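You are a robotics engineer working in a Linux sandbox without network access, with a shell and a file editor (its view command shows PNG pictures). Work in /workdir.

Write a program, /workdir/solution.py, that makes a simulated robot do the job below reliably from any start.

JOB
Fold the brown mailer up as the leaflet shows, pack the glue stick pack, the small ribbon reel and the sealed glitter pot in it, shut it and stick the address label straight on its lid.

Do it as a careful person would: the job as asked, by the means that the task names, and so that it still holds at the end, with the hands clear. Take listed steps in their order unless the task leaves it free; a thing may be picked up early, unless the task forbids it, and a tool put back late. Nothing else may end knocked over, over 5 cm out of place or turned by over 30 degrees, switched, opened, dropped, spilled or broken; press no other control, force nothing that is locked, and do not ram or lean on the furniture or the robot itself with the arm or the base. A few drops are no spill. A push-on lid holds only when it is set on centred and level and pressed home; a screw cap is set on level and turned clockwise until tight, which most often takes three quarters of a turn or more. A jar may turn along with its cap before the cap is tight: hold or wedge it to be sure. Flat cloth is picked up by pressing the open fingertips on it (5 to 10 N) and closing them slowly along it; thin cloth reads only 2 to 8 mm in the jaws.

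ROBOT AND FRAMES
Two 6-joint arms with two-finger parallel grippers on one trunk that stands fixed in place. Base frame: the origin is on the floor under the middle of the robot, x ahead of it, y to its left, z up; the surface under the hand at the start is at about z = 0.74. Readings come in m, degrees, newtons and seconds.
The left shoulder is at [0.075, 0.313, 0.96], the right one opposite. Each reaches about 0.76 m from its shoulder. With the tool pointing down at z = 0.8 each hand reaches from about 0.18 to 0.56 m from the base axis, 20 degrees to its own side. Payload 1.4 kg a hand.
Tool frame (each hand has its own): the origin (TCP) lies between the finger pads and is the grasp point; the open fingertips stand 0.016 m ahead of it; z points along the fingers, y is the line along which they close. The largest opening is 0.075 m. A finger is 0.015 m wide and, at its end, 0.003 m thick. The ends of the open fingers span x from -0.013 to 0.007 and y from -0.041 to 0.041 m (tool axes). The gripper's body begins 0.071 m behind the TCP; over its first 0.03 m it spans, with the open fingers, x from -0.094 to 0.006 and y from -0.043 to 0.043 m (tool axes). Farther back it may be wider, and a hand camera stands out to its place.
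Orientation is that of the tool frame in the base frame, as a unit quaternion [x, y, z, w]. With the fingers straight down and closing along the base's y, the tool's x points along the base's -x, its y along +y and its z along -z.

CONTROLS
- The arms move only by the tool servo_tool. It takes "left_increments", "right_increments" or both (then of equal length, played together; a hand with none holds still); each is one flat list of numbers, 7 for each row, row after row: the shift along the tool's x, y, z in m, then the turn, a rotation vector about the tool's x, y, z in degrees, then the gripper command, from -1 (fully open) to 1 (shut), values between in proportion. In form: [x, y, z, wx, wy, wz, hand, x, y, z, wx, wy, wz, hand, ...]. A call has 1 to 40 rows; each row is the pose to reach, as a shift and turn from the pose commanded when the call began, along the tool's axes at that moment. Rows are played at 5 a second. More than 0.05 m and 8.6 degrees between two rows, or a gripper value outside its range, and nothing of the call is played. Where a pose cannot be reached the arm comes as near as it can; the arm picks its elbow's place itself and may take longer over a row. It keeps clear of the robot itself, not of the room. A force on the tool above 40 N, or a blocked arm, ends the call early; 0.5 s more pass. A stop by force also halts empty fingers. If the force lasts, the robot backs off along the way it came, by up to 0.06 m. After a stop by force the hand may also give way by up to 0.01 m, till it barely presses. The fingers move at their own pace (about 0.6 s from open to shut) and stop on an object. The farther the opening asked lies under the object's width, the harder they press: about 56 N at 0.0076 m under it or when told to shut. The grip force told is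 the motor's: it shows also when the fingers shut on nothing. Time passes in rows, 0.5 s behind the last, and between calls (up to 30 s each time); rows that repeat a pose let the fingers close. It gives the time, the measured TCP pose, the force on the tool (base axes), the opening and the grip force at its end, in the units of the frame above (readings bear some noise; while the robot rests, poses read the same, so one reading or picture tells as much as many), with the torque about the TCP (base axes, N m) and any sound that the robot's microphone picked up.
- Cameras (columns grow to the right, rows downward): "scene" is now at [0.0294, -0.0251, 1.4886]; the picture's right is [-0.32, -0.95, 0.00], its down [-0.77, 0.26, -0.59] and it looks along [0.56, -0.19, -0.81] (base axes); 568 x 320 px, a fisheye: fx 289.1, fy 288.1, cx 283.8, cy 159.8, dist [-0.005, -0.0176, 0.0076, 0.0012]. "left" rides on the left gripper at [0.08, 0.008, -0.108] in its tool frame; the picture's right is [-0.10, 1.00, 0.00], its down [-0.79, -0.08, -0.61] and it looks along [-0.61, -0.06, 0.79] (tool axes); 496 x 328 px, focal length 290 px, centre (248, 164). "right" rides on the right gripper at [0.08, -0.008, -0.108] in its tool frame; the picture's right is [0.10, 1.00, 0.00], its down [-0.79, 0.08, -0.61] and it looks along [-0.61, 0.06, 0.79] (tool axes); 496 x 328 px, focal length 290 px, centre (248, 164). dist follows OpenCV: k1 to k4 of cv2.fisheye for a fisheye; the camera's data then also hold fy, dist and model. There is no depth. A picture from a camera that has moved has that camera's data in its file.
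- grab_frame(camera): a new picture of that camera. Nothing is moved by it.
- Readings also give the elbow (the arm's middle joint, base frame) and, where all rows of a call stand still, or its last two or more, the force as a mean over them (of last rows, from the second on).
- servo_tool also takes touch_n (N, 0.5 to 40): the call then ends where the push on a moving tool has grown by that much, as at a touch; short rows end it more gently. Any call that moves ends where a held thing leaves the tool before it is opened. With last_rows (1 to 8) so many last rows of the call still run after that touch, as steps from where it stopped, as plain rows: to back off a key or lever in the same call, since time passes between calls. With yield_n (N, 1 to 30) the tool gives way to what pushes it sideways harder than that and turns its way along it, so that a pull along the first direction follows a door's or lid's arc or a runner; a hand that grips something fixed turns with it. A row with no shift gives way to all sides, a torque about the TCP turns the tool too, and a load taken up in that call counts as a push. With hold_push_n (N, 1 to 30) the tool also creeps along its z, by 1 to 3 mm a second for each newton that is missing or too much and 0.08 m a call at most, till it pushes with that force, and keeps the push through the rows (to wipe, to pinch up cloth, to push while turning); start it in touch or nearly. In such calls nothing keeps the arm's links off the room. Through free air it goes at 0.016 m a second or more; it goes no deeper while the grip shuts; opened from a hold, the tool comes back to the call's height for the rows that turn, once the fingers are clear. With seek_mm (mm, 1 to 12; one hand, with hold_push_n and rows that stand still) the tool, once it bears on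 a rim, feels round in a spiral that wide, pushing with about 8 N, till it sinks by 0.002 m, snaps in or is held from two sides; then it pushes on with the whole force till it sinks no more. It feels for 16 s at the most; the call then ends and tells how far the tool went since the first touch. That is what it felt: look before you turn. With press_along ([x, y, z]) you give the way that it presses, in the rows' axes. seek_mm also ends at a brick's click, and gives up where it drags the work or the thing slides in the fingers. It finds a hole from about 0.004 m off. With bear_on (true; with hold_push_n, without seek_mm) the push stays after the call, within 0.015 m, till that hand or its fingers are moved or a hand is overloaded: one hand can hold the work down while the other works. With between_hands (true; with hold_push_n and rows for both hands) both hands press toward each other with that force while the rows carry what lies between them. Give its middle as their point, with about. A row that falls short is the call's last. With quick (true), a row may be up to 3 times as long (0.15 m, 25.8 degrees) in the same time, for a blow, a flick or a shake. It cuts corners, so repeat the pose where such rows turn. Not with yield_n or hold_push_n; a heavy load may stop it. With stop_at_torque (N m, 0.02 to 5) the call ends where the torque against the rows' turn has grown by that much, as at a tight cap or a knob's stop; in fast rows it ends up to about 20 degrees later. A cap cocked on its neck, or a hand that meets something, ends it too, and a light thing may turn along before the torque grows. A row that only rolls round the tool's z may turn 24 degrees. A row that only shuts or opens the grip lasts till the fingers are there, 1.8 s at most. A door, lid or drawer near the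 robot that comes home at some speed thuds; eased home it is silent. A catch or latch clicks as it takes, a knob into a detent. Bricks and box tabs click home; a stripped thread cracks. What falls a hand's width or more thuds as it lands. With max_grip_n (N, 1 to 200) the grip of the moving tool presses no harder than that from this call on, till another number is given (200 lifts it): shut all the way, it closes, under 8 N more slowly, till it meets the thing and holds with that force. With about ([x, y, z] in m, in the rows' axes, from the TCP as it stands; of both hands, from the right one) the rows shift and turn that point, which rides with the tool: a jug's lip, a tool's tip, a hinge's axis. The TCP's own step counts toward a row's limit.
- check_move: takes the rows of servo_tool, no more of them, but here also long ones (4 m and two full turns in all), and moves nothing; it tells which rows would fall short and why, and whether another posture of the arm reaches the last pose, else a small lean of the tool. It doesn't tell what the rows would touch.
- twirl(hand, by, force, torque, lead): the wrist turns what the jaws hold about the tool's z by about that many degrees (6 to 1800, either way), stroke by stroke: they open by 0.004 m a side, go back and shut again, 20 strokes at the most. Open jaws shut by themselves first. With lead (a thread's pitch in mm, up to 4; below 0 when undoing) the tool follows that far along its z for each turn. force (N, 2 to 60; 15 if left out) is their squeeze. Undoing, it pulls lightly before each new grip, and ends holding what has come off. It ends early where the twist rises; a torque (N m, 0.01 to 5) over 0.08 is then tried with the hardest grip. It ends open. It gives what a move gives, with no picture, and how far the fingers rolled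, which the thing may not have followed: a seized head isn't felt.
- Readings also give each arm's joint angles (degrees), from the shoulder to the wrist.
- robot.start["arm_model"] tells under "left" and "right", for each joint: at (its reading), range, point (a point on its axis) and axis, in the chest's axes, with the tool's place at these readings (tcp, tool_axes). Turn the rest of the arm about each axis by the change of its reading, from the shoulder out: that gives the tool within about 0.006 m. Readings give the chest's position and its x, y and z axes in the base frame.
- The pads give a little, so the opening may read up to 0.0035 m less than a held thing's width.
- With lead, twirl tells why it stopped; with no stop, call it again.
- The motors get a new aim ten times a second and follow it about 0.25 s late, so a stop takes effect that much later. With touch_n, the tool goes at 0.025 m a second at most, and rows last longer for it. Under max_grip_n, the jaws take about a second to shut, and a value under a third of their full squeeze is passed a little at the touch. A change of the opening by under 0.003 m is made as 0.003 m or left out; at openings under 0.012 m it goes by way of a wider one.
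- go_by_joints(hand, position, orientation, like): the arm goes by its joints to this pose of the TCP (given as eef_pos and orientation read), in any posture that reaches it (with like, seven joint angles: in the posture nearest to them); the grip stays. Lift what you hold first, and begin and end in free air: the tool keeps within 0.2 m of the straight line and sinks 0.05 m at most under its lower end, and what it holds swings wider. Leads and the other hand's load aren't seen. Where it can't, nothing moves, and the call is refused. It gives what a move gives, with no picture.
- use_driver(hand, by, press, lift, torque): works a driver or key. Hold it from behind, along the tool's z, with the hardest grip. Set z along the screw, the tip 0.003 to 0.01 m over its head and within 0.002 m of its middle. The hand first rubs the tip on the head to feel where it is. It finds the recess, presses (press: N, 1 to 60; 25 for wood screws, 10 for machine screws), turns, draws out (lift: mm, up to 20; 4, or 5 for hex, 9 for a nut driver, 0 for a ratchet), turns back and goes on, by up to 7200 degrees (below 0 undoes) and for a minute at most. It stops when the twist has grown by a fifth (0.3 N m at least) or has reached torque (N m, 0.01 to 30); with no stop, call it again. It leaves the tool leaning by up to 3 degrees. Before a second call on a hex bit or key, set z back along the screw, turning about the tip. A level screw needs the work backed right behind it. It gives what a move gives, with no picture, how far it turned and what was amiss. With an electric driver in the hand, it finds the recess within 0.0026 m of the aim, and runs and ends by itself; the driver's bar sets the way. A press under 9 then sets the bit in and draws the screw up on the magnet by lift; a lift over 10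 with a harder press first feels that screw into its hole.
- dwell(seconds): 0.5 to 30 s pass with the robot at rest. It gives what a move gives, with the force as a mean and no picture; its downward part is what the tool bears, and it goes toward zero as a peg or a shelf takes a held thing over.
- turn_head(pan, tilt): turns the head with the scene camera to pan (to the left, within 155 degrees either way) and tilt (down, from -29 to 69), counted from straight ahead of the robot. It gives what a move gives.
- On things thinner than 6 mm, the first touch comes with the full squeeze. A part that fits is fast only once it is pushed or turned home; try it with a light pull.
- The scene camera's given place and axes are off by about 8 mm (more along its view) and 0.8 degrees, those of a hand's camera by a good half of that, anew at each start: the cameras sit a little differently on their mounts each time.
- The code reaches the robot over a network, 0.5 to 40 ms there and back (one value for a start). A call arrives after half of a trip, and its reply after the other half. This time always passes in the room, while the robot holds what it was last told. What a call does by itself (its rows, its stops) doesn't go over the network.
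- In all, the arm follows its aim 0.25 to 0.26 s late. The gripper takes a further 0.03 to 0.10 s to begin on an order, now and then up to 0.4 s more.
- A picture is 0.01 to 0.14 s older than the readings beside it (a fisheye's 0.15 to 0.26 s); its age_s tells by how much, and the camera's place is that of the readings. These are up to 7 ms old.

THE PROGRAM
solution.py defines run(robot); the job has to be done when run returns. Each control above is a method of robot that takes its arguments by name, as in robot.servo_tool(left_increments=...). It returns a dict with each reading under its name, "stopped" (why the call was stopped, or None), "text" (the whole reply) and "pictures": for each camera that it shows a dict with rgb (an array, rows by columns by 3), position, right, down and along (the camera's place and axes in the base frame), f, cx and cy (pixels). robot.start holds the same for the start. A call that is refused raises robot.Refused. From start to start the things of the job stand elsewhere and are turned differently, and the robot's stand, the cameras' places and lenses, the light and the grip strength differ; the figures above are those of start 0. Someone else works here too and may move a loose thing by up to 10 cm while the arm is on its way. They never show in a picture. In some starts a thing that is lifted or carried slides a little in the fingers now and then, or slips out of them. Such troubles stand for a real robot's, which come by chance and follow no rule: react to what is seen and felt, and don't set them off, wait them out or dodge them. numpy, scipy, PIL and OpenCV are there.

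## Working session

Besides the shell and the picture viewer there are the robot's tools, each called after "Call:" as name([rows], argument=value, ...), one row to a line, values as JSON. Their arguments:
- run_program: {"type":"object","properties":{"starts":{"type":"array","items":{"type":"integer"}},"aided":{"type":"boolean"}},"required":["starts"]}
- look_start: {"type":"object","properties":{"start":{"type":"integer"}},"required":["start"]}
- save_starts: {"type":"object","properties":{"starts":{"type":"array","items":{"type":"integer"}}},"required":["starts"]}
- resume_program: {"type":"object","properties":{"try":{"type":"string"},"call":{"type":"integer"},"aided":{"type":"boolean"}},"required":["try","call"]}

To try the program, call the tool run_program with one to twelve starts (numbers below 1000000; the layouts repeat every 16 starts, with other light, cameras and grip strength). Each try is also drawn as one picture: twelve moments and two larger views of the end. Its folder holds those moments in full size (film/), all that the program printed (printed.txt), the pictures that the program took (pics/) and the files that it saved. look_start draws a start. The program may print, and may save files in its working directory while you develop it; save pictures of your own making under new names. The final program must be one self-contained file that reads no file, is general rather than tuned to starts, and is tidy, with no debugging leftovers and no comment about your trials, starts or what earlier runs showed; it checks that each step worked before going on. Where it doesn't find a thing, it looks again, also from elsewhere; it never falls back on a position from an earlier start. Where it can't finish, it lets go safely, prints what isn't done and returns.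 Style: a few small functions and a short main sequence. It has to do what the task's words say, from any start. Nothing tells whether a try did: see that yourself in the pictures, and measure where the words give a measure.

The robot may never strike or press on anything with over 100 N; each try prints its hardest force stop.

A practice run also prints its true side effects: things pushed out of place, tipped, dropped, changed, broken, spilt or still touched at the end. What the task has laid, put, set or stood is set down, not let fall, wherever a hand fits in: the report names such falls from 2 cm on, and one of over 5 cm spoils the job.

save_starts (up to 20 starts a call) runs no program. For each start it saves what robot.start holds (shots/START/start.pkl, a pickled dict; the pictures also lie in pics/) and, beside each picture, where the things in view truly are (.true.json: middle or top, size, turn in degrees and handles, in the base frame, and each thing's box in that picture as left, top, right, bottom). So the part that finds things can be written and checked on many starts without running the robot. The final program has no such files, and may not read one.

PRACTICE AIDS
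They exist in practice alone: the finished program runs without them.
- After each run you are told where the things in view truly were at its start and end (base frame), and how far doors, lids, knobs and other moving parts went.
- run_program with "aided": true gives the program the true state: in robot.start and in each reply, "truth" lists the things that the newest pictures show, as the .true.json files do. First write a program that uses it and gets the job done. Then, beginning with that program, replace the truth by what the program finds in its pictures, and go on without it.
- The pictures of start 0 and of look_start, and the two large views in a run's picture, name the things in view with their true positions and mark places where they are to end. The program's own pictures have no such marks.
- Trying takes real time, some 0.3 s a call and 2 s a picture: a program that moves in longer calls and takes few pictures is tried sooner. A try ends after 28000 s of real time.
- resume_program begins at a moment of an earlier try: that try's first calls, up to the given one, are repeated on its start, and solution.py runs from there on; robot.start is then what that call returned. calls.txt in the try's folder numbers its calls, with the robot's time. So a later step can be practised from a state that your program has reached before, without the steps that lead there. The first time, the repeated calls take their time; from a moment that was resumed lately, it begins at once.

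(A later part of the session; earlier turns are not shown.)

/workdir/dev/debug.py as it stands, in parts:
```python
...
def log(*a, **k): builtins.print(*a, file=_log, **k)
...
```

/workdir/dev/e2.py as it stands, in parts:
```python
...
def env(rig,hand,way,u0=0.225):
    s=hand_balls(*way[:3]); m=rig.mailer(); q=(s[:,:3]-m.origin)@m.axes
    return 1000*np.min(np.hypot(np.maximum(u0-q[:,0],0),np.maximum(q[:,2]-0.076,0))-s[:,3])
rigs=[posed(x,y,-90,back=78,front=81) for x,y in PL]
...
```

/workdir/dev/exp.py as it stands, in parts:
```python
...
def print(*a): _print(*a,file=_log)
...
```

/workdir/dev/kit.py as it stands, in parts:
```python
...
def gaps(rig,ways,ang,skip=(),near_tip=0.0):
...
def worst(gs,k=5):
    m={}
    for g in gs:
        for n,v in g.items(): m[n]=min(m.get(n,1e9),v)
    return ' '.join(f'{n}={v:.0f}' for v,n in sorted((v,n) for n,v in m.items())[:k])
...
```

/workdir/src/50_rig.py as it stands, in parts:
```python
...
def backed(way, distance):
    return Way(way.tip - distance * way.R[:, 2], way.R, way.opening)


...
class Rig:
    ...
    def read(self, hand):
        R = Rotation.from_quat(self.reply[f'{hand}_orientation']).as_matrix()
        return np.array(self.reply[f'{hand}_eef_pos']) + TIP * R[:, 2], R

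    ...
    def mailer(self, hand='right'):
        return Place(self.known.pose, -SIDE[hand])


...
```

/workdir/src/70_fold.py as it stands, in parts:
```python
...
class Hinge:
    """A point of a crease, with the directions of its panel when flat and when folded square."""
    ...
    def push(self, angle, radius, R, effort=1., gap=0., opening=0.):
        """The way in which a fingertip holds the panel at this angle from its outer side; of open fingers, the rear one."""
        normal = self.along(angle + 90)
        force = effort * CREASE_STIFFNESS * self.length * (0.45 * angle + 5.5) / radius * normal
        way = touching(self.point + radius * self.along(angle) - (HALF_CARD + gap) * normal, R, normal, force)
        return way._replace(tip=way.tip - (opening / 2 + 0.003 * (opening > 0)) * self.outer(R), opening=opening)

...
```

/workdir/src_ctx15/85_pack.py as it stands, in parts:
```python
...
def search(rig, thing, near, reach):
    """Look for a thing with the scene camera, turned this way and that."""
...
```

```bash
cd /workdir && cat > dev/le.py <<'E'
import glob,re,sys
for f in sorted(sum((glob.glob(f'/workdir/runs/{p}*/log.txt') for p in sys.argv[1:]),[])):
    L=[l for l in open(f).read().split('\n') if 'lift_edge:' in l]; o=[]; pose=''
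    for a,b,c in zip(L,L[1:],L[2:]):
        ma,mb,mc=[re.match(r'\d+ lift_edge: l\((\S+) (\S+) (\S+)\) e\((\S+) (\S+) (\S+)\) F\((\S+) (\S+) (\S+)\) w\d+ \| \((\S+) (\S+) (\S+)\) (\S+)',l) for l in (a,b,c)]
        if mb and mc and int(mb[3])<7 and int(mc[3])>40:
            bk=re.search(r'back=(\d+)',c); pose=f'({mb[10]},{mb[11]},{mb[13]})'
            o.append(f"[v{mb[2]} w{mb[3]} F{mb[9]} e{mc[4]},{mc[5]},{mc[6]} ->{bk[1] if bk else ''}]")
    print(f.split('/')[-2][:3]+f.split('/')[-2][9:],pose,*o[:4])
E
python3 dev/le.py 09[5-9] 100 101 103
```

```text
0953 
0960 
0961 
09610 
09611 (379,65,172) [v-101 w0 F3 e-4,28,-8 ->5]
09612 
0962 
0964 
0965 
0966 (389,29,175) [v-101 w1 F1 e-6,27,-8 ->]
0967 
0968 (349,29,-174) [v-101 w1 F3 e-1,18,-8 ->13]
0969 
0970 (384,24,-172) [v-102 w1 F4 e-7,27,-8 ->3]
0971 
09710 
09713 
09714 (382,39,177) [v-102 w1 F2 e-4,27,-7 ->]
09715 
0972 
0973 
0974 
0975 
0976 
0977 
09810 
09917 
09918 
09919 (356,-10,-164) [v-102 w1 F4 e-5,21,-9 ->10] [v-102 w1 F4 e-4,22,-11 ->10]
09920 
09921 
09922 
09924 
09925 
09926 
09927 
09928 (380,-23,-176) [v-103 w-3 F0 e-2,28,-9 ->1]
09929 
10024 
10028 
10132 (354,36,-167) [v-104 w1 F4 e-11,25,-8 ->9] [v-103 w1 F6 e-4,22,-8 ->9] [v-102 w1 F6 e-7,25,-10 ->10]
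10133 
10135 
10137 
10138 
10139 
10140 
10142 
10143 
10144 
10146 (356,24,-167) [v-102 w1 F5 e-5,21,-9 ->10] [v-103 w1 F5 e-5,21,-10 ->10]
10147 
10334 
10336 
10341 
10345 
10349 
10353 (355,-38,-179) [v-104 w0 F4 e-8,24,-13 ->6] [v-103 w0 F5 e-6,29,-10 ->6] [v-101 w0 F2 e-7,30,-11 ->6] [v-101 w0 F3 e-4,26,-8 ->6]
10358 
10359 
10360 (353,-29,-168) [v-103 w0 F4 e-6,30,-8 ->5] [v-102 w0 F4 e-6,28,-8 ->9] [v-102 w0 F4 e-4,26,-10 ->9] [v-101 w0 F5 e-7,27,-7 ->7]
10362 
10369 
10375 
```

```bash
cd /workdir && cat > dev/le.py <<'E'
import glob,re,sys
R=[]
for f in sorted(sum((glob.glob(f'/workdir/runs/{p}*/log.txt') for p in sys.argv[1:]),[])):
    L=[l for l in open(f).read().split('\n') if 'lift_edge:' in l]; o=[]; pose=''
    for a,b,c in zip(L,L[1:],L[2:]):
        mb,mc=[re.match(r'\d+ lift_edge: l\((\S+) (\S+) (\S+)\) e\((\S+) (\S+) (\S+)\) F\((\S+) (\S+) (\S+)\) w\S+ \| \((\S+) (\S+) (\S+)\) (\S+)',l) for l in (b,c)]
        if mb and mc and int(mb[3])<7 and int(mc[3])>40:
            bk=re.search(r'back=(\d+)',c); pose=f'({mb[10]},{mb[11]},{mb[13]})'
            o.append(f"[v{mb[2]} w{mb[3]} F{mb[9]} ->{bk[1] if bk else ''}]")
    if o: R.append((pose,f.split('/')[-2][:3]+f.split('/')[-2][9:],*o[:5]))
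for r in sorted(R): print(*r)
E
python3 dev/le.py 09[5-9] 100 101 103
```

```text
(344,11,-166) 0953 [v-101 w-0 F2 ->50]
(350,30,-174) 0968 [v-101 w1 F3 ->13] [v-102 w1 F5 ->51]
(351,-19,166) 10369 [v-101 w2 F5 ->53]
(354,36,-167) 10132 [v-104 w1 F4 ->9] [v-103 w1 F6 ->9] [v-102 w1 F6 ->10] [v-101 w1 F6 ->53]
(355,-38,-179) 10353 [v-104 w0 F4 ->6] [v-103 w0 F5 ->6] [v-101 w0 F2 ->6] [v-101 w0 F3 ->6] [v-102 w0 F4 ->7]
(356,-11,-164) 09919 [v-102 w1 F4 ->10] [v-102 w1 F4 ->10] [v-102 w0 F7 ->50]
(356,-21,169) 10137 [v-102 w1 F4 ->56]
(356,23,-167) 10146 [v-102 w1 F5 ->10] [v-103 w1 F5 ->10] [v-102 w1 F7 ->49]
(358,-22,179) 09921 [v-103 w1 F4 ->54]
(358,31,161) 10375 [v-102 w-0 F5 ->55]
(360,4,178) 09715 [v-103 w1 F4 ->56]
(362,-24,-177) 10144 [v-100 w-0 F5 ->53]
(362,8,-168) 10135 [v-103 w-1 F2 ->55]
(364,26,177) 10362 [v-103 w0 F4 ->55]
(364,56,178) 10143 [v-101 w1 F5 ->55]
(365,-22,-176) 09612 [v-103 w0 F5 ->56]
(365,30,-179) 10140 [v-102 w0 F4 ->55]
(366,-49,-179) 10334 [v-104 w0 F4 ->56]
(366,61,175) 10359 [v-102 w0 F4 ->56]
(367,17,-172) 09710 [v-101 w0 F5 ->57]
(367,34,-170) 0969 [v-103 w-0 F4 ->54]
(368,-54,-179) 0962 [v-102 w0 F3 ->55]
(369,-4,-174) 10358 [v-102 w0 F4 ->56]
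(369,-8,-176) 10360 [v-103 w0 F4 ->5] [v-102 w0 F4 ->9] [v-102 w0 F4 ->9] [v-101 w0 F5 ->7] [v-103 w-0 F3 ->56]
(369,27,-174) 0960 [v-103 w0 F4 ->56]
(370,28,-177) 09925 [v-101 w-0 F3 ->54]
(370,8,177) 09713 [v-102 w2 F4 ->54]
(371,-57,179) 0972 [v-101 w0 F4 ->55]
(372,-38,167) 0965 [v-101 w1 F3 ->56]
(373,28,-177) 10341 [v-102 w0 F6 ->54]
(374,46,-175) 0974 [v-100 w0 F4 ->57]
(377,23,169) 09929 [v-102 w1 F3 ->57]
(379,64,172) 09611 [v-101 w0 F3 ->5] [v-103 w0 F2 ->58]
(380,-23,-176) 09928 [v-103 w-3 F0 ->1] [v-102 w-4 F2 ->60]
(380,10,-176) 09926 [v-102 w-1 F4 ->55]
(380,38,-178) 09924 [v-102 w0 F4 ->56]
(381,21,165) 10336 [v-102 w0 F4 ->55]
(382,21,170) 10345 [v-101 w-0 F3 ->56]
(382,26,-178) 0964 [v-102 w0 F3 ->56]
(382,29,171) 0967 [v-102 w1 F3 ->56]
(382,39,177) 09714 [v-102 w1 F2 ->] [v-102 w1 F3 ->55]
(383,30,178) 0976 [v-102 w1 F6 ->56]
(384,25,-172) 0970 [v-102 w1 F4 ->3] [v-102 w1 F3 ->62]
(384,34,180) 09922 [v-101 w0 F5 ->56]
(385,-62,179) 09918 [v-102 w1 F4 ->56]
(385,12,-176) 09610 [v-101 w-0 F4 ->56]
(385,37,177) 10138 [v-101 w2 F2 ->56]
(385,8,170) 0977 [v-101 w2 F4 ->56]
(387,21,-175) 09920 [v-102 w0 F4 ->55]
(388,62,162) 09927 [v-102 w1 F3 ->54]
(389,29,175) 0966 [v-101 w1 F1 ->] [v-100 w1 F4 ->57]
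(392,18,169) 10139 [v-102 w1 F4 ->56]
(399,10,-176) 0973 [v-101 w-1 F2 ->56]
(400,9,-169) 10142 [v-101 w-1 F5 ->56]
(401,5,174) 10147 [v-103 w1 F5 ->55]
(405,-70,176) 0971 [v-102 w0 F3 ->55]
(409,-70,177) 10349 [v-101 w-0 F6 ->56]
(409,-76,176) 10133 [v-102 w0 F2 ->55]
(410,-70,175) 09917 [v-102 w1 F4 ->55]
(410,-73,175) 0961 [v-101 w-0 F2 ->56]
```

View /workdir/runs/103_start53/film.png

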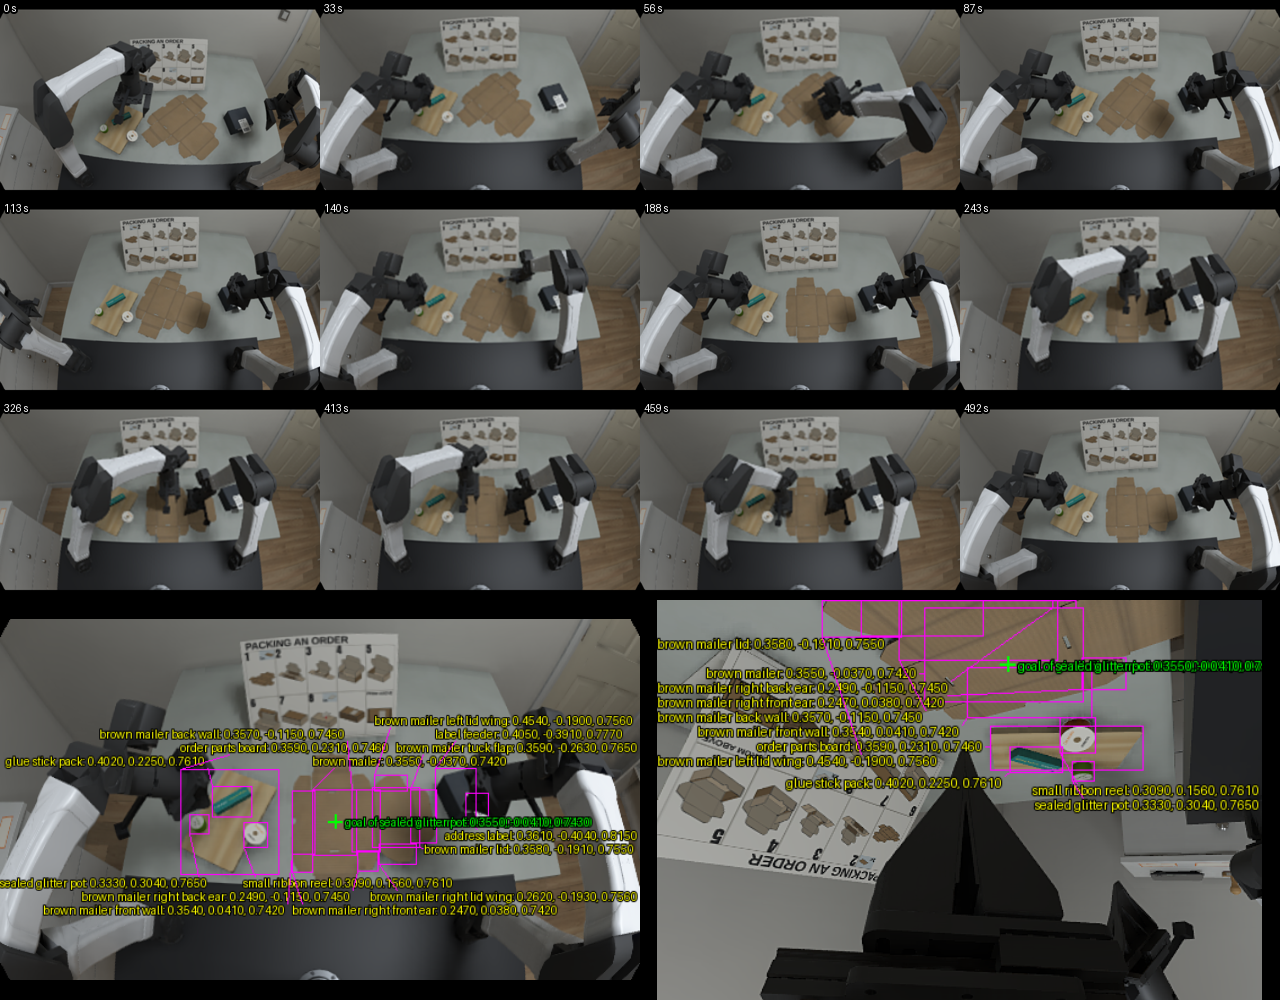

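```bash
cd /workdir && sed -n '/-- 1 folding the back/,$p' runs/103_start60/log.txt | cut -c1-170 | sed -E "s/ 74[01]\) / /; s/ t0 / /" | grep -v " look " | head -90
```

```text
-- 1 folding the back wall
172 come_down: l(4 -31 20) e(1 2 2) F(0 1 2) w0 | (370 -9 -177 
174 press: l(4 -37 -3) e(2 -4 -9) F(1 1 12) w0 | (370 -9 -177 
176 bend_back_wall: r(3 226 54) e(0 -1 0) F(-1 1 0) w0 | (370 -9 -177 
178 bend: r(1 -2 44) e(-1 -11 11) F(2 6 14) w0 | (370 -9 -177 back=144 flap=-2 LbackE=-20 RbackE=-20
179 bear: r(1 -4 41) e(-1 -8 15) F(0 8 16) w0 | (370 -9 -177 back=148 flap=-3 LbackE=-30 lid=-5 RbackE=-30
180 bear: r(1 -5 39) e(-1 -7 16) F(1 8 16) w0 | (370 -9 -177 back=151 LbackE=-42 lid=-9 RbackE=-42
181 wait 10 | (370 -8 -177 back=158 flap=-4 LbackE=-69 lid=-19 RbackE=-69
182 bend: r(0 113 151) e(-2 1 1) F(-1 0 1) w0 | (370 -8 -177 back=94 flap=-1 lid=-6 Router=0
184 bend_back_wall: l(3 -82 41) e(-0 -1 -1) F(-2 1 -0) w0 | (370 -8 -177 
190 SURVEY back 88>91/94 cpu0.6
== s2: call 190, t=0 s, real 622 s
-- 2 turning the mailer
191 carry: r(0 48 178) e(0 -2 1) F(-1 -2 0) w75 | (370 -8 -177 LbackE=-38
193 grip r(1 48 176) F(1 -0 -0) w2.0/60N | (370 -8 742) -177 back=96
194 carry: r(-72 83 176) e(-0 -1 -1) F(4 1 -1) w2/60N | (397 -82 742) -90 back=94 flap=1
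195 grip r(-72 83 177) F(-0 1 0) w40.0/0N | (397 -82 -90 
196 carry: r(-70 115 217) e(-1 0 0) F(-4 -0 1) w40 | (397 -82 -90 
203 SURVEY back 91>92/94 cpu0.6
208 SURVEY back 92>92/94 cpu0.5
== s3: call 208, t=0 s, real 662 s
-- 3 folding the front wall
209 come_down: l(-18 6 14) e(-2 -2 -5) F(0 -0 1) w0 | (397 -82 -90 
211 press: l(-18 2 1) e(-1 -6 -6) F(-0 -1 13) w0 | (397 -82 -90 
212 nudge: r(45 18 134) e(-1 -0 3) F(1 -2 -1) w0 | (397 -82 -90 
214 nudge: r(47 82 131) e(1 4 2) F(1 -3 0) w0 | (397 -82 -90 back=80 lid=-7
215 nudge: r(84 -6 170) e(1 -0 -3) F(-0 1 -0) w0 | (397 -82 -90 
217 let_go: l(-17 9 96) e(-0 1 -0) F(0 1 -0) w0 | (397 -82 -90 
219 bend_front_wall: r(71 26 25) e(-3 3 4) F(0 -1 1) w0 l(57 -85 41) e(0 -2 2) F(0 -0 1) w50 | (397 -82 -90 
221 press: r(76 23 4) e(3 -0 -4) F(3 -2 24) w0 | (397 -82 -90 
222 bend_front_wall: l(56 -83 18) e(0 1 -1) F(1 -2 2) w50 | (397 -82 -90 
223 bend: l(55 -17 26) e(-14 -8 -8) F(-6 -10 13) w21/3N | (398 -81 -91 front=142 LfrontE=-14 RfrontE=-14
224 wait 10 | (399 -81 -91 back=80 front=144 LfrontE=-22 RfrontE=-22
225 bend: l(36 -85 104) e(0 1 -2) F(4 1 -1) w29 | (399 -81 -91 front=86 LfrontE=-9 RfrontE=-9
227 bend_front_wall: r(113 4 119) e(-0 1 1) F(0 0 -1) w0 | (399 -81 -91 
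233 SURVEY back 76>78/80 front 88>84/86 cpu0.8
== s4: call 233, t=0 s, real 770 s
-- 4 folding the left ears
234 come_down: r(18 8 18) e(1 0 -1) F(0 2 1) w0 | (399 -81 -91 
237 press: r(19 4 5) e(3 -4 -2) F(3 -4 25) w0 | (400 -81 -91 
238 bend_ear: l(-111 92 4) e(-7 2 -1) F(-3 -5 1) w0 | (400 -81 -91 back=83 LbackE=-61
240 bend: l(-49 36 16) e(1 10 3) F(-1 0 1) w0 | (400 -81 -91 back=88 LbackE=-38 Lwing=3 lid=-6
241 bear: l(-50 28 19) e(5 11 5) F(1 1 -1) w0 | (400 -81 -91 
242 wait 10 | (400 -81 -91 
243 bend: l(-131 -6 76) e(5 0 2) F(1 1 -1) w0 | (400 -81 -91 
246 bend_ear: l(-110 -81 6) e(1 2 0) F(-1 -1 0) w0 | (401 -81 -91 
248 bend: l(-57 -38 8) e(0 -11 -4) F(-0 0 1) w0 | (401 -81 -91 front=81 LfrontE=161
249 bear: l(-64 -31 8) e(-0 -13 -5) F(-1 -1 0) w0 | (401 -81 -91 LfrontE=149
250 wait 10 | (401 -81 -91 Louter=0
251 bend: l(-124 -34 78) e(1 -2 -2) F(0 -1 -1) w0 | (401 -81 -91 LfrontE=84
254 let_go: r(15 9 98) e(-2 1 1) F(0 -0 -1) w0 | (401 -80 -91 
261 SURVEY back 78>85/87 front 84>79/81 LbackE 89>-39/-38 LfrontE 89>82/84 cpu1.6
   TROUBLE the left back ear did not stay bent
266 SURVEY back 85>85/87 front 79>79/81 LbackE -39>-40/-38 LfrontE 82>84/84 cpu1.6
267 come_down: r(18 7 17) e(2 -1 -2) F(-0 -0 1) w0 | (401 -80 -91 
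269 press: r(18 4 5) e(2 -4 -2) F(4 -4 25) w0 | (402 -80 -91 
270 bend_ear: l(-105 90 6) e(-7 -3 -4) F(-2 -5 1) w0 | (402 -80 -91 back=85 LbackE=-65
273 bend: l(-45 36 16) e(5 12 6) F(-1 -0 2) w0 | (403 -80 -92 back=80 LbackE=-37 Lwing=38 lid=-7
274 bear: l(-50 27 20) e(7 15 9) F(1 3 -1) w0 | (403 -80 -92 LfrontE=79 Lwing=35
275 wait 10 | (403 -80 -92 
276 bend: l(-132 -7 70) e(5 2 0) F(1 3 -2) w0 | (403 -80 -92 LfrontE=74
279 let_go: r(14 8 97) e(-2 0 1) F(0 1 -2) w0 | (404 -79 -92 
285 SURVEY back 85>77/80 front 79>79/81 LbackE 89>-44/-37 LfrontE 84>77/74 cpu1.7
   TROUBLE the left back ear did not stay bent
290 SURVEY back 77>77/80 front 79>79/81 LbackE -44>-42/-37 LfrontE 77>75/74 cpu1.6
291 come_down: r(17 5 15) e(0 -3 -3) F(0 1 1) w0 | (404 -79 -92 
294 press: r(20 4 5) e(3 -4 -2) F(2 -4 25) w0 | (405 -79 -92 
295 bend_ear: l(-116 90 10) e(-19 -4 5) F(-4 -2 4) w0 | (405 -79 -91 back=81 LbackE=-45
298 bend: l(-49 41 10) e(1 16 -3) F(-2 -3 2) w0 | (406 -80 -92 back=80 front=80 LbackE=-40 LfrontE=89 Lwing=70
299 bear: l(-57 28 13) e(2 16 -2) F(1 2 -1) w0 | (406 -80 -92 front=77 LfrontE=94 Lwing=46
300 bear: l(-55 30 15) e(2 16 -0) F(-1 -1 1) w0 | (406 -79 -92 
301 wait 10 | (406 -79 -92 
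302 bend: l(-134 -4 67) e(3 3 -7) F(1 3 -1) w0 | (406 -79 -92 LfrontE=84
305 let_go: r(17 9 97) e(0 2 0) F(-0 1 -2) w0 | (407 -79 -92 
311 SURVEY back 77>78/80 front 79>75/77 LbackE 89>-45/-40 LfrontE 75>82/84 cpu1.5
Traceback (most recent call last):
  File "solution.py", line 2026, in run
    try: test(robot)
         ~~~~^^^^^^^
  File "solution.py", line 2074, in test
    def test(robot): go(robot)
                     ~~^^^^^^^
  File "solution.py", line 2070, in go
    log('--', k, step.name); carry_out(rig, step); mark(rig, f's{k + 1}')
                             ~~~~~~~~~^^^^^^^^^^^
  File "solution.py", line 1938, in carry_out
    raise Trouble(trouble)
<run_path>.Trouble: the left back ear did not stay bent
```

```bash
cd /workdir && cat > dev/bk.py <<'E'
import glob,re,sys
for f in sorted(sum((glob.glob(f'/workdir/runs/{p}*/log.txt') for p in sys.argv[1:]),[])):
    t=open(f).read(); i=t.find('-- 1 folding the back'); j=t.find('== s2')
    if j<0: continue
    o=[]; b=0
    for l in t[i:j].split('\n'):
        if '|' in l:
            m=re.search(r' back=(\d+)',l.split('|')[-1]); b=m[1] if m else b
        m=re.match(r'\d+ (bend|bear): r\((\S+) (\S+) (\S+)\) e\((\S+) (\S+) (\S+)\) F\((\S+) (\S+) (\S+)\)',l)
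        if m and int(m[4])<100: o.append(f'{b}(v{m[3]} w{m[4]} e{m[6]},{m[7]} F{m[9]},{m[10]})')
        if 'wait 10' in l: o.append(f'wait>{b}')
    e=re.findall(r'RbackE=(-\d+)',''.join(l.split('|')[-1] for l in t[i:t.find('== s4')].split('\n') if '|' in l))
    print(f.split('/')[-2][:3]+f.split('/')[-2][9:],*o,'=>',b,'ear',e[-1:] )
E
python3 dev/bk.py 101 103; grep -h "bend_ear: " runs/103_*/log.txt | awk '{print}' | grep -E " [lr]\(-?[0-9]+ [0-9]+ " | cut -c1-120 | sed -E "s/\(.{3} -?[0-9]+ 74.\)//"
```

```text
10132 145(v-2 w42 e-11,10 F7,15) 148(v-4 w40 e-9,13 F9,15) 149(v-5 w39 e-7,14 F6,16) wait>155 => 93 ear ['-32']
10133 144(v-3 w38 e-12,5 F4,14) wait>146 => 86 ear ['-13']
10135 144(v-1 w40 e-10,8 F6,15) 148(v-3 w38 e-9,9 F7,16) wait>151 => 90 ear ['-23']
10137 143(v-5 w39 e-13,6 F6,13) 144(v-5 w38 e-12,7 F5,11) wait>146 => 86 ear ['-13']
10138 144(v-0 w39 e-9,7 F7,13) 147(v-2 w38 e-7,9 F5,14) 148(v-2 w37 e-7,10 F6,14) wait>152 => 90 ear ['-25']
10139 144(v-2 w39 e-11,7 F8,13) 146(v-4 w38 e-10,8 F8,12) wait>147 => 87 ear ['-14']
10140 144(v-2 w40 e-10,7 F5,12) 147(v-3 w37 e-9,8 F7,14) wait>148 => 88 ear ['-17']
10142 144(v-2 w40 e-10,7 F5,12) 147(v-3 w38 e-9,9 F6,14) 148(v-4 w37 e-9,10 F6,15) wait>151 => 90 ear ['-24']
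10143 145(v-3 w44 e-12,11 F6,14) 148(v-5 w41 e-9,15 F9,15) 151(v-6 w39 e-8,16 F8,16) wait>158 => 95 ear ['-39']
10144 145(v-2 w42 e-10,9 F6,16) 149(v-3 w39 e-8,12 F7,17) 153(v-5 w36 e-8,12 F7,17) wait>159 => 95 ear ['-40']
10146 143(v-5 w41 e-13,8 F6,12) 146(v-6 w39 e-13,10 F6,13) wait>147 => 87 ear ['-14']
10147 144(v-3 w40 e-11,7 F6,13) 146(v-4 w38 e-11,8 F7,12) wait>148 => 88 ear ['-16']
10334 144(v-1 w41 e-9,8 F6,15) 148(v-3 w38 e-8,10 F7,16) 150(v-3 w37 e-7,11 F6,15) wait>156 => 93 ear ['-33']
10336 144(v-6 w44 e-14,11 F4,14) 147(v-7 w42 e-12,14 F8,14) 148(v-8 w41 e-11,15 F7,16) wait>152 => 90 ear ['-25']
10341 144(v-6 w44 e-14,12 F5,14) 147(v-7 w42 e-12,15 F7,16) 149(v-7 w41 e-10,16 F6,16) wait>155 => 92 ear ['-31']
10345 144(v-7 w44 e-15,11 F7,14) 147(v-9 w42 e-15,13 F6,13) 148(v-9 w41 e-14,14 F8,15) wait>153 => 91 ear ['-26']
10349 143(v1 w37 e-8,4 F6,12) 146(v-1 w35 e-7,4 F5,11) wait>147 => 87 ear ['-14']
10358 144(v-1 w40 e-9,7 F6,16) 147(v-3 w38 e-8,10 F7,14) 148(v-3 w38 e-8,11 F6,15) wait>152 => 91 ear ['-26']
10359 144(v-6 w42 e-14,9 F7,14) 146(v-7 w40 e-13,11 F7,13) wait>147 => 87 ear ['-14']
10360 144(v-2 w44 e-11,11 F6,14) 148(v-4 w41 e-8,15 F8,16) 151(v-5 w39 e-7,16 F8,16) wait>158 => 94 ear ['-38']
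10362 144(v-2 w43 e-11,10 F7,13) 148(v-4 w40 e-9,13 F10,16) 149(v-5 w39 e-8,15 F8,15) wait>154 => 92 ear ['-29']
10369 145(v-4 w43 e-13,10 F5,15) 148(v-6 w40 e-11,12 F8,16) 150(v-7 w39 e-11,13 F6,17) wait>155 => 93 ear ['-32']
10375 144(v-8 w45 e-16,13 F4,12) 147(v-9 w43 e-15,15 F7,15) 148(v-10 w42 e-14,16 F10,18) wait>152 => 91 ear ['-26']
162 bend_ear: l(-103 93 3) e(-0 2 -3) F(2 5 -2) w0 |  -91 t0 
186 bend_ear: r(102 96 9) e(-1 5 1) F(1 5 1) w0 |  -91 t0 
217 bend_ear: l(-110 87 0) e(-2 -3 -2) F(-2 1 4) w0 |  -91 t0 
242 bend_ear: r(106 92 12) e(-1 3 5) F(1 -4 2) w0 |  -91 t0 
168 bend_ear: l(-103 89 2) e(0 -2 -2) F(-0 -4 1) w0 |  -92 t0 
193 bend_ear: r(100 92 12) e(-3 1 5) F(0 1 0) w0 |  -91 t0 
229 bend_ear: l(-108 88 2) e(-2 -1 -1) F(-0 4 0) w0 |  -92 t0 
259 bend_ear: r(102 93 13) e(-4 4 6) F(-0 -2 1) w0 |  -92 t0 
164 bend_ear: l(-115 86 1) e(-1 -1 -0) F(2 7 -1) w0 |  -91 t0 
191 bend_ear: r(114 83 2) e(0 -3 -2) F(1 1 0) w0 |  -92 t0 
180 bend_ear: l(-105 93 7) e(1 3 4) F(-1 -2 2) w0 |  -91 t0 
206 bend_ear: r(104 87 6) e(-2 -2 -1) F(-1 1 1) w0 |  -91 t0 
218 bend_ear: l(-114 84 1) e(1 -3 -1) F(0 -2 1) w0 |  -92 t0 
245 bend_ear: r(111 89 12) e(-3 3 6) F(-1 -0 0) w0 |  -92 t0 
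238 bend_ear: l(-111 92 4) e(-7 2 -1) F(-3 -5 1) w0 |  -91 t0 back=83 LbackE=-61
270 bend_ear: l(-105 90 6) e(-7 -3 -4) F(-2 -5 1) w0 |  -91 t0 back=85 LbackE=-65
295 bend_ear: l(-116 90 10) e(-19 -4 5) F(-4 -2 4) w0 |  -91 t0 back=81 LbackE=-45
197 bend_ear: l(-104 86 1) e(1 -4 -3) F(-2 -4 3) w0 |  -91 t0 
221 bend_ear: r(102 95 13) e(-3 5 5) F(1 -2 1) w0 |  -91 t0 
222 bend_ear: l(-102 93 11) e(3 3 7) F(-1 -0 1) w0 |  -91 t0 
248 bend_ear: r(106 91 5) e(2 0 -2) F(1 1 0) w0 |  -91 t0 
229 bend_ear: l(-108 86 -0) e(-1 -4 -2) F(-0 -2 1) w0 |  -91 t0 
253 bend_ear: r(106 92 9) e(-1 3 4) F(1 -5 2) w0 |  -91 t0 
```

```bash
cd /workdir && cat > dev/e5.py <<'E'
__name__='x'; exec(open('/workdir/dev/e2.py').read())
rig=rigs[0]; m=rig.mailer()
def approach(wall,tool,est,true,gap=0.016,rad=0.036):
    ear=f'right {wall} ear'; hinge=Hinge(rig,ear,0.061 if wall=='back' else -0.061)
    w=hinge.push(est,rad,m.tool(*tool),0,gap); gs=[]
    for d in 0,.01,.02,.03,.04,.06,.1:
        g=gaps(rig,{'right':backed(w,d)},{'back':79,'front':83,ear:true}); g['env']=env(rig,'right',backed(w,d)); gs.append(g)
    return worst(gs,3)
for tool in (35,0,260),(36,7,285),(34,14,285),(30,18,290),(28,24,295):
    print(tool,' | '.join(approach('back',tool,e,t) for e,t in ((-17,-17),(-17,-27),(-40,-40))))
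for tool in (16,-20,220),(4,-26,215):
    print(tool,' | '.join(approach('front',tool,e,t) for e,t in ((-17,-10),(-17,-17),(-35,-35))))
E
python3 dev/e5.py;  sed -n '/-- 17 sticking/,$p' runs/103_start58/log.txt | cut -c1-170 | sed -E "s/ 74[01]\) / /; s/ t0 / /" | grep -v " look " | head -60; cat src/88_label.py
```

```text
(35, 0, 260) env=-13 r:RbackE=8 r:table=16 | env=-13 r:RbackE=1 r:table=16 | env=-3 r:RbackE=1 r:table=14
(36, 7, 285) env=3 r:RbackE=9 r:table=16 | r:RbackE=2 env=3 r:table=16 | r:RbackE=4 r:Rwing=17 r:table=17
(34, 14, 285) r:joint=-8 env=8 r:RbackE=12 | r:joint=-8 r:RbackE=5 env=8 | r:joint=-7 r:RbackE=7 r:table=15
(30, 18, 290) r:joint=-22 r:table=13 r:RbackE=14 | r:joint=-22 r:RbackE=6 r:table=13 | r:joint=-31 r:RbackE=10 r:table=14
(28, 24, 295) r:joint=-54 r:table=12 r:RbackE=16 | r:joint=-54 r:RbackE=9 r:table=12 | r:joint=-63 r:table=13 r:RbackE=13
(16, -20, 220) env=-9 r:RfrontE=7 r:stand=13 | env=-9 r:RfrontE=3 r:stand=13 | env=-3 r:RfrontE=-1 r:stand=5
(4, -26, 215) r:stand=4 env=11 r:joint=13 | r:stand=4 r:RfrontE=8 env=11 | r:stand=-4 r:RfrontE=3 r:joint=5
-- 17 sticking the label on
574 overlook_lid: l(-27 -9 189) e(3 1 4) F(-4 -3 -2) w0 | (418 -70 -85 
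577   spot left label: None | (312 -443 815) y-110 t0
580   spot scene label: (310 -447 815) y-109.9 f0.95 | (312 -443 815) y-110 t0
581 peel_label: r(368 -197 139) e(-0 1 -1) F(-0 1 1) w30 | (418 -70 -85 
583   spot right label: (304 -449 817) y-110.2 f0.97 | (312 -443 815) y-110 t0
584 peel_label: r(358 -166 76) e(-1 0 0) F(1 -1 0) w30 | (418 -70 -85 
   >> stopped in row 1 (right hand): the force on the tool passed its limit at 40 N (the readings are from after the stop); the commanded pose is now the measured one
   TROUBLE a move ended early: stopped in row 1 (right hand): the force on the tool passed its limit at 40 N (the readings are from after the stop); the commanded pose is
587 retreat: l(-61 -27 258) e(-0 -1 -0) F(0 -0 -2) w0 | (418 -70 -85 
589 retreat: r(355 -166 147) e(-1 0 -0) F(-1 -0 -1) w0 | (418 -70 -85 
595 SURVEY lid 95>95/92 cpu0.7
596 overlook_lid: l(-30 -8 184) e(0 2 -1) F(-4 -4 -2) w0 | (418 -70 -85 
600   spot left label: None | (290 -276 974) y56 t90
604   spot scene label: (679 -256 816) y-8.8 f0.58 | (225 -529 922) y-99 t90
   !! a pose is out of reach {'right': [-260, -256]}
604 peel_label: r(430 -234 210) e(162 -492 68) F(0 0 -0) w0 | (418 -70 -85 
   TROUBLE a pose is out of reach
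605 retreat: l(-63 -27 254) e(-1 -0 -1) F(-0 0 -2) w0 | (418 -70 -85 
607 retreat: r(429 -233 270) e(-1 1 0) F(-1 -0 -1) w0 | (418 -70 -85 
613 SURVEY lid 95>95/92 cpu0.7
614 overlook_lid: l(-28 -8 189) e(2 2 4) F(-3 -2 -1) w0 | (418 -70 -85 
618   spot left label: None | (290 -276 978) y55 t90
621   spot scene label: (679 -262 816) y-5.2 f0.56 | (226 -529 922) y-98 t90
   !! a pose is out of reach {'right': [-273, -269]}
621 peel_label: r(431 -233 210) e(157 -494 68) F(-1 0 -1) w0 | (418 -70 -85 
Traceback (most recent call last):
  File "solution.py", line 2026, in run
    try: test(robot)
         ~~~~^^^^^^^
  File "solution.py", line 2074, in test
    def test(robot): go(robot)
                     ~~^^^^^^^
  File "solution.py", line 2070, in go
    log('--', k, step.name); carry_out(rig, step); mark(rig, f's{k + 1}')
                             ~~~~~~~~~^^^^^^^^^^^
  File "solution.py", line 1938, in carry_out
    raise Trouble(trouble)
<run_path>.Trouble: a pose is out of reach



# ---------------------------------------------------------------- the label

FEEDER_TOP, LID_TOP = 0.075, 0.0555
LABEL_U = 0.02    # the leaflet shows the label this far to the right of the lid's middle
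BITE = 0.014      # how far the label's free end goes between the jaws
DIP = 40          # the slope at which the label is brought onto the lid


def pincer(place, dip, swing):
    """A tool that closes from above and below, points along v, is swung to the left and then dipped."""
    return spin(-dip * place.u) @ spin(swing * Z) @ frame(place.v, -place.u)


def label_way(mailer, height, swing, shift=(0, 0)):
    """The way that holds the label's near end at this height over the lid, with its far end over or on its place."""
    free = 0.075 - BITE
    v = 0.038 - np.sqrt(free ** 2 - min(height, free * sind(DIP)) ** 2)
    return Way(mailer.at(LABEL_U + 0.004 + shift[0], v + shift[1], LID_TOP + height), pincer(mailer, DIP, swing), step=0.005)


def letting_go(mailer, way):
    """The ways in which the jaws open and are drawn off the label's near end."""
    loose = way._replace(tip=way.tip + 0.007 * spin(-DIP * mailer.u) @ Z, opening=0.014)
    out = loose._replace(tip=loose.tip + 0.022 * mailer.u - 0.014 * mailer.v + 0.003 * Z)
    return [loose, out, out._replace(tip=out.tip + 0.04 * mailer.u + 0.005 * Z, step=0.012)]


def label_grasp(rig, seen):
    """The ways to look at the label, to come to its free end and to take it, and the tool's swing, with which the lid is in reach too."""
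    label, choices = Place([*seen.centre[:2], seen.yaw]), []
    for swing in 24, 31, 38, 45, 52, 60:
        low = label_way(rig.mailer(), 0.005, swing)
        laying = [low, *letting_go(rig.mailer(), low)]
        for dip in 25, 35, 45:
            way = Way(label.at(0.004, BITE - 0.0375, seen.centre[2] - TABLE - 0.001), pincer(label, dip, swing), 0.03, step=0.012)
            before = way._replace(tip=way.tip - 0.028 * label.v + 0.003 * Z)
            ways = [raised(backed(way, 0.05), 0.035), before, way]
            choices.append((rig.ease('right', [*ways, raised(way, 0.05), *laying]) - dip / 5 - abs(swing - 31) / 5, ways, swing))
    return max(choices, key=lambda choice: choice[0])[1:]


def peel_label(rig):
    """Take the label off its feeder."""
    park(rig, 'right', wide=True)
    seen = search(rig, LABEL, [0.45, -0.35, TABLE + FEEDER_TOP], 0.3)
    viewpoint = label_grasp(rig, seen)[0][0]
    rig.arrive({'right': [raised(viewpoint, 0.03), viewpoint]})
    seen = rig.spot_label('right', seen.centre, seen.yaw)
    if not seen:
        raise Trouble('the label is no longer there')
    (_, before, way), swing = label_grasp(rig, seen)
    rig.arrive({'right': [before, way]})
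    if rig.grip('right', 0) > 0.002:
        rig.grip('right', way.opening)
        rig.arrive({'right': [before]})
        raise Trouble('the jaws caught the feeder')
    rig.load['right'] = Load(way, swing)
    rig.arrive({'right': [Way(way.tip + height * Z, way.R, step=step) for height, step in ((0.02, 0.008), (0.05, 0.008), (0.085, 0.02))]})


def overlook_lid(rig):
    """Bring the left camera over the lid."""
    rig.arrive({'left': [Way(rig.mailer().at(-0.03, -0.01, 0.185), rig.mailer().tool(-25, -15, 150))]})
    rig.glance('left')
    return rig.mailer()


def label_on_lid(rig):
    return rig.spot_label('left', overlook_lid(rig).at(LABEL_U, 0, LID_TOP), rig.known.pose[2])


def line_up_label(rig):
    """Hold the label over the lid and correct its place by the other hand's camera. Tells the swing and the shift."""
    mailer, swing, shift = overlook_lid(rig), rig.load['right'].angle, np.zeros(2)
    rig.move({'right': [label_way(mailer, 0.09, swing, (0.06, 0))._replace(step=0.03)]})
    for _ in range(4):
        rig.arrive({'right': [label_way(mailer, 0.055, swing, shift)._replace(step=0.02)]})
        due = rig.pose('right')[0] + (0.0375 - BITE) * (cosd(DIP) * mailer.v - sind(DIP) * Z) - 0.004 * mailer.u
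        seen = rig.spot_label('left', due, rig.known.pose[2], -DIP - 3)
        if not seen and rig.width('right') < 0.00012:
            rig.load.clear()
            raise Trouble('the label is not in the hand')
        if not seen:
            break
        missed, turn = (due - seen.centre) @ mailer.axes[:, :2] - shift, rig.known.pose[2] - seen.yaw
        swing, shift = swing + turn, shift + missed + [(0.0375 - BITE) * sind(turn), 0]
        if abs(turn) < 1.5 and np.abs(missed).max() < 0.003:
            break
    return swing, shift


def lay_label(rig, swing, shift):
    """Lay the label down from its far end, hold that with the other hand, and draw the fingers out."""
    mailer = rig.mailer()
    ways = [label_way(mailer, height, swing, shift) for height in (0.04, 0.03, 0.02, 0.012, 0.007)]
    rig.move({'right': ways})
    hold = touching(mailer.at(LABEL_U, 0.02, LID_TOP), mailer.tool(-30, 0, 270))
    come_down(rig, {'left': hold})
    press(rig, 'left', hold, 6)
    rig.load.clear()
    rig.arrive({'right': letting_go(mailer, ways[-1])})
    let_go(rig, {'left': hold}, 0.02)
    park(rig, 'right')


def rub_label(rig):
    """Press the label on all over."""
    mailer = rig.mailer()
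    for v, u in (0.026, 0.012), (0.026, -0.012), (0, -0.012), (0, 0.012), (-0.026, 0.012), (-0.026, -0.012):
        dab = touching(mailer.at(LABEL_U + u, v, LID_TOP), mailer.tool(-20, -10, 270))
        rig.move({'left': [raised(dab, 0.012), dab._replace(step=0.004), dab._replace(force=-7 * Z), dab._replace(force=-7 * Z), raised(dab, 0.012)]})
```

```bash
cd /workdir && for s in 36 45 59 62 41; do echo "#### $s"; grep -B3 -A3 ">> stopped.*40 N" runs/103_start$s/log.txt | grep -v " look \|TROUBLE" | cut -c1-150 | sed -E "s/ 74[01]\) / /; s/ t0 / /"; done; grep -h -B1 ">> stopped.*40 N" runs/09[6-9]*/log.txt runs/10[01]*/log.txt | grep -v ">>\|^--" | awk '{print $2}' | sort | uniq -c
```

```text
#### 36
   >> heard: click
332 seat_tab: r(88 -9 13) e(2 2 -2) F(-2 3 -0) w9/50N | (405 6 -91 Rinner=101
333 seat_tab: r(92 -12 9) e(3 -1 -4) F(-6 -1 12) w9/50N | (405 6 -91 
   >> stopped in row 1 (right hand): the force on the tool passed its limit at 40 N (the readings are from after the stop); the commanded pose is now 
   !! a move ended early: stopped in row 1 (right hand): the force on the tool passed its limit at 40 N (the readings are from after the stop); the co
334 seat_tab: r(88 -8 11) e(-1 3 -2) F(-0 -0 -0) w16 | (405 6 -91 Rinner=99
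#### 45
84 come_down: r(-142 -78 14) e(1 1 -0) F(0 0 -0) w0 | (434 -14 742) 117 
86 turn_flat_blank: r(-143 -83 1) e(-0 -4 2) F(-1 1 1) w0 | (434 -14 742) 117 
   >> stopped in row 28 (right hand): the force on the tool passed its limit at 40 N (the readings are from after the stop); the commanded pose is now
   !! a move ended early: stopped in row 28 (right hand): the force on the tool passed its limit at 40 N (the readings are from after the stop); the c
87 turn_flat_blank: r(-190 -36 7) e(-57 44 6) F(-0 -1 0) w0 | (411 13 742) 127 
#### 59
111 lift_edge: l(28 -74 131) e(-2 -2 -1) F(1 -0 -2) w30 | (365 56 765) 175 t26 back=26 front=1
113 let_go: r(33 82 94) e(1 -0 -0) F(-1 1 -1) w0 | (365 56 765) 175 t27 Router=1
115 start_front_wall: l(36 -80 19) e(3 4 2) F(0 -1 1) w0 r(31 8 33) e(-1 1 -1) F(-2 -0 0) w0 | (365 56 765) 175 t27 Louter=1
   >> stopped in row 16 (right hand): the force on the tool passed its limit at 40 N (the readings are from after the stop); the commanded pose is now
   !! a move ended early: stopped in row 16 (right hand): the force on the tool passed its limit at 40 N (the readings are from after the stop); the c
118 press: r(30 -1 9) e(-2 -9 5) F(0 1 2) w0 | (366 60 746) 175 t6 front=13
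#### 62
92 lift_edge: l(29 -72 133) e(-1 -0 1) F(-0 0 -2) w30 | (364 21 764) 177 t26 back=26 front=1
94 let_go: r(32 78 96) e(-1 -4 2) F(0 1 -2) w0 | (364 21 765) 177 t26 Router=1
96 start_front_wall: l(36 -85 16) e(4 -0 -2) F(2 0 3) w0 r(31 9 34) e(-1 1 -0) F(-1 -0 1) w0 | (364 21 765) 177 t26 Louter=1
   >> stopped in row 16 (right hand): the force on the tool passed its limit at 40 N (the readings are from after the stop); the commanded pose is now
   !! a move ended early: stopped in row 16 (right hand): the force on the tool passed its limit at 40 N (the readings are from after the stop); the c
98 press: r(32 5 9) e(-0 -2 5) F(-0 0 1) w0 | (364 26 745) 177 t4 front=12
#### 41
      3 bend_ear:
      1 let_go:
      1 press:
     11 seat_tab:
      2 start_front_wall:
      1 turn_flat_blank:
```

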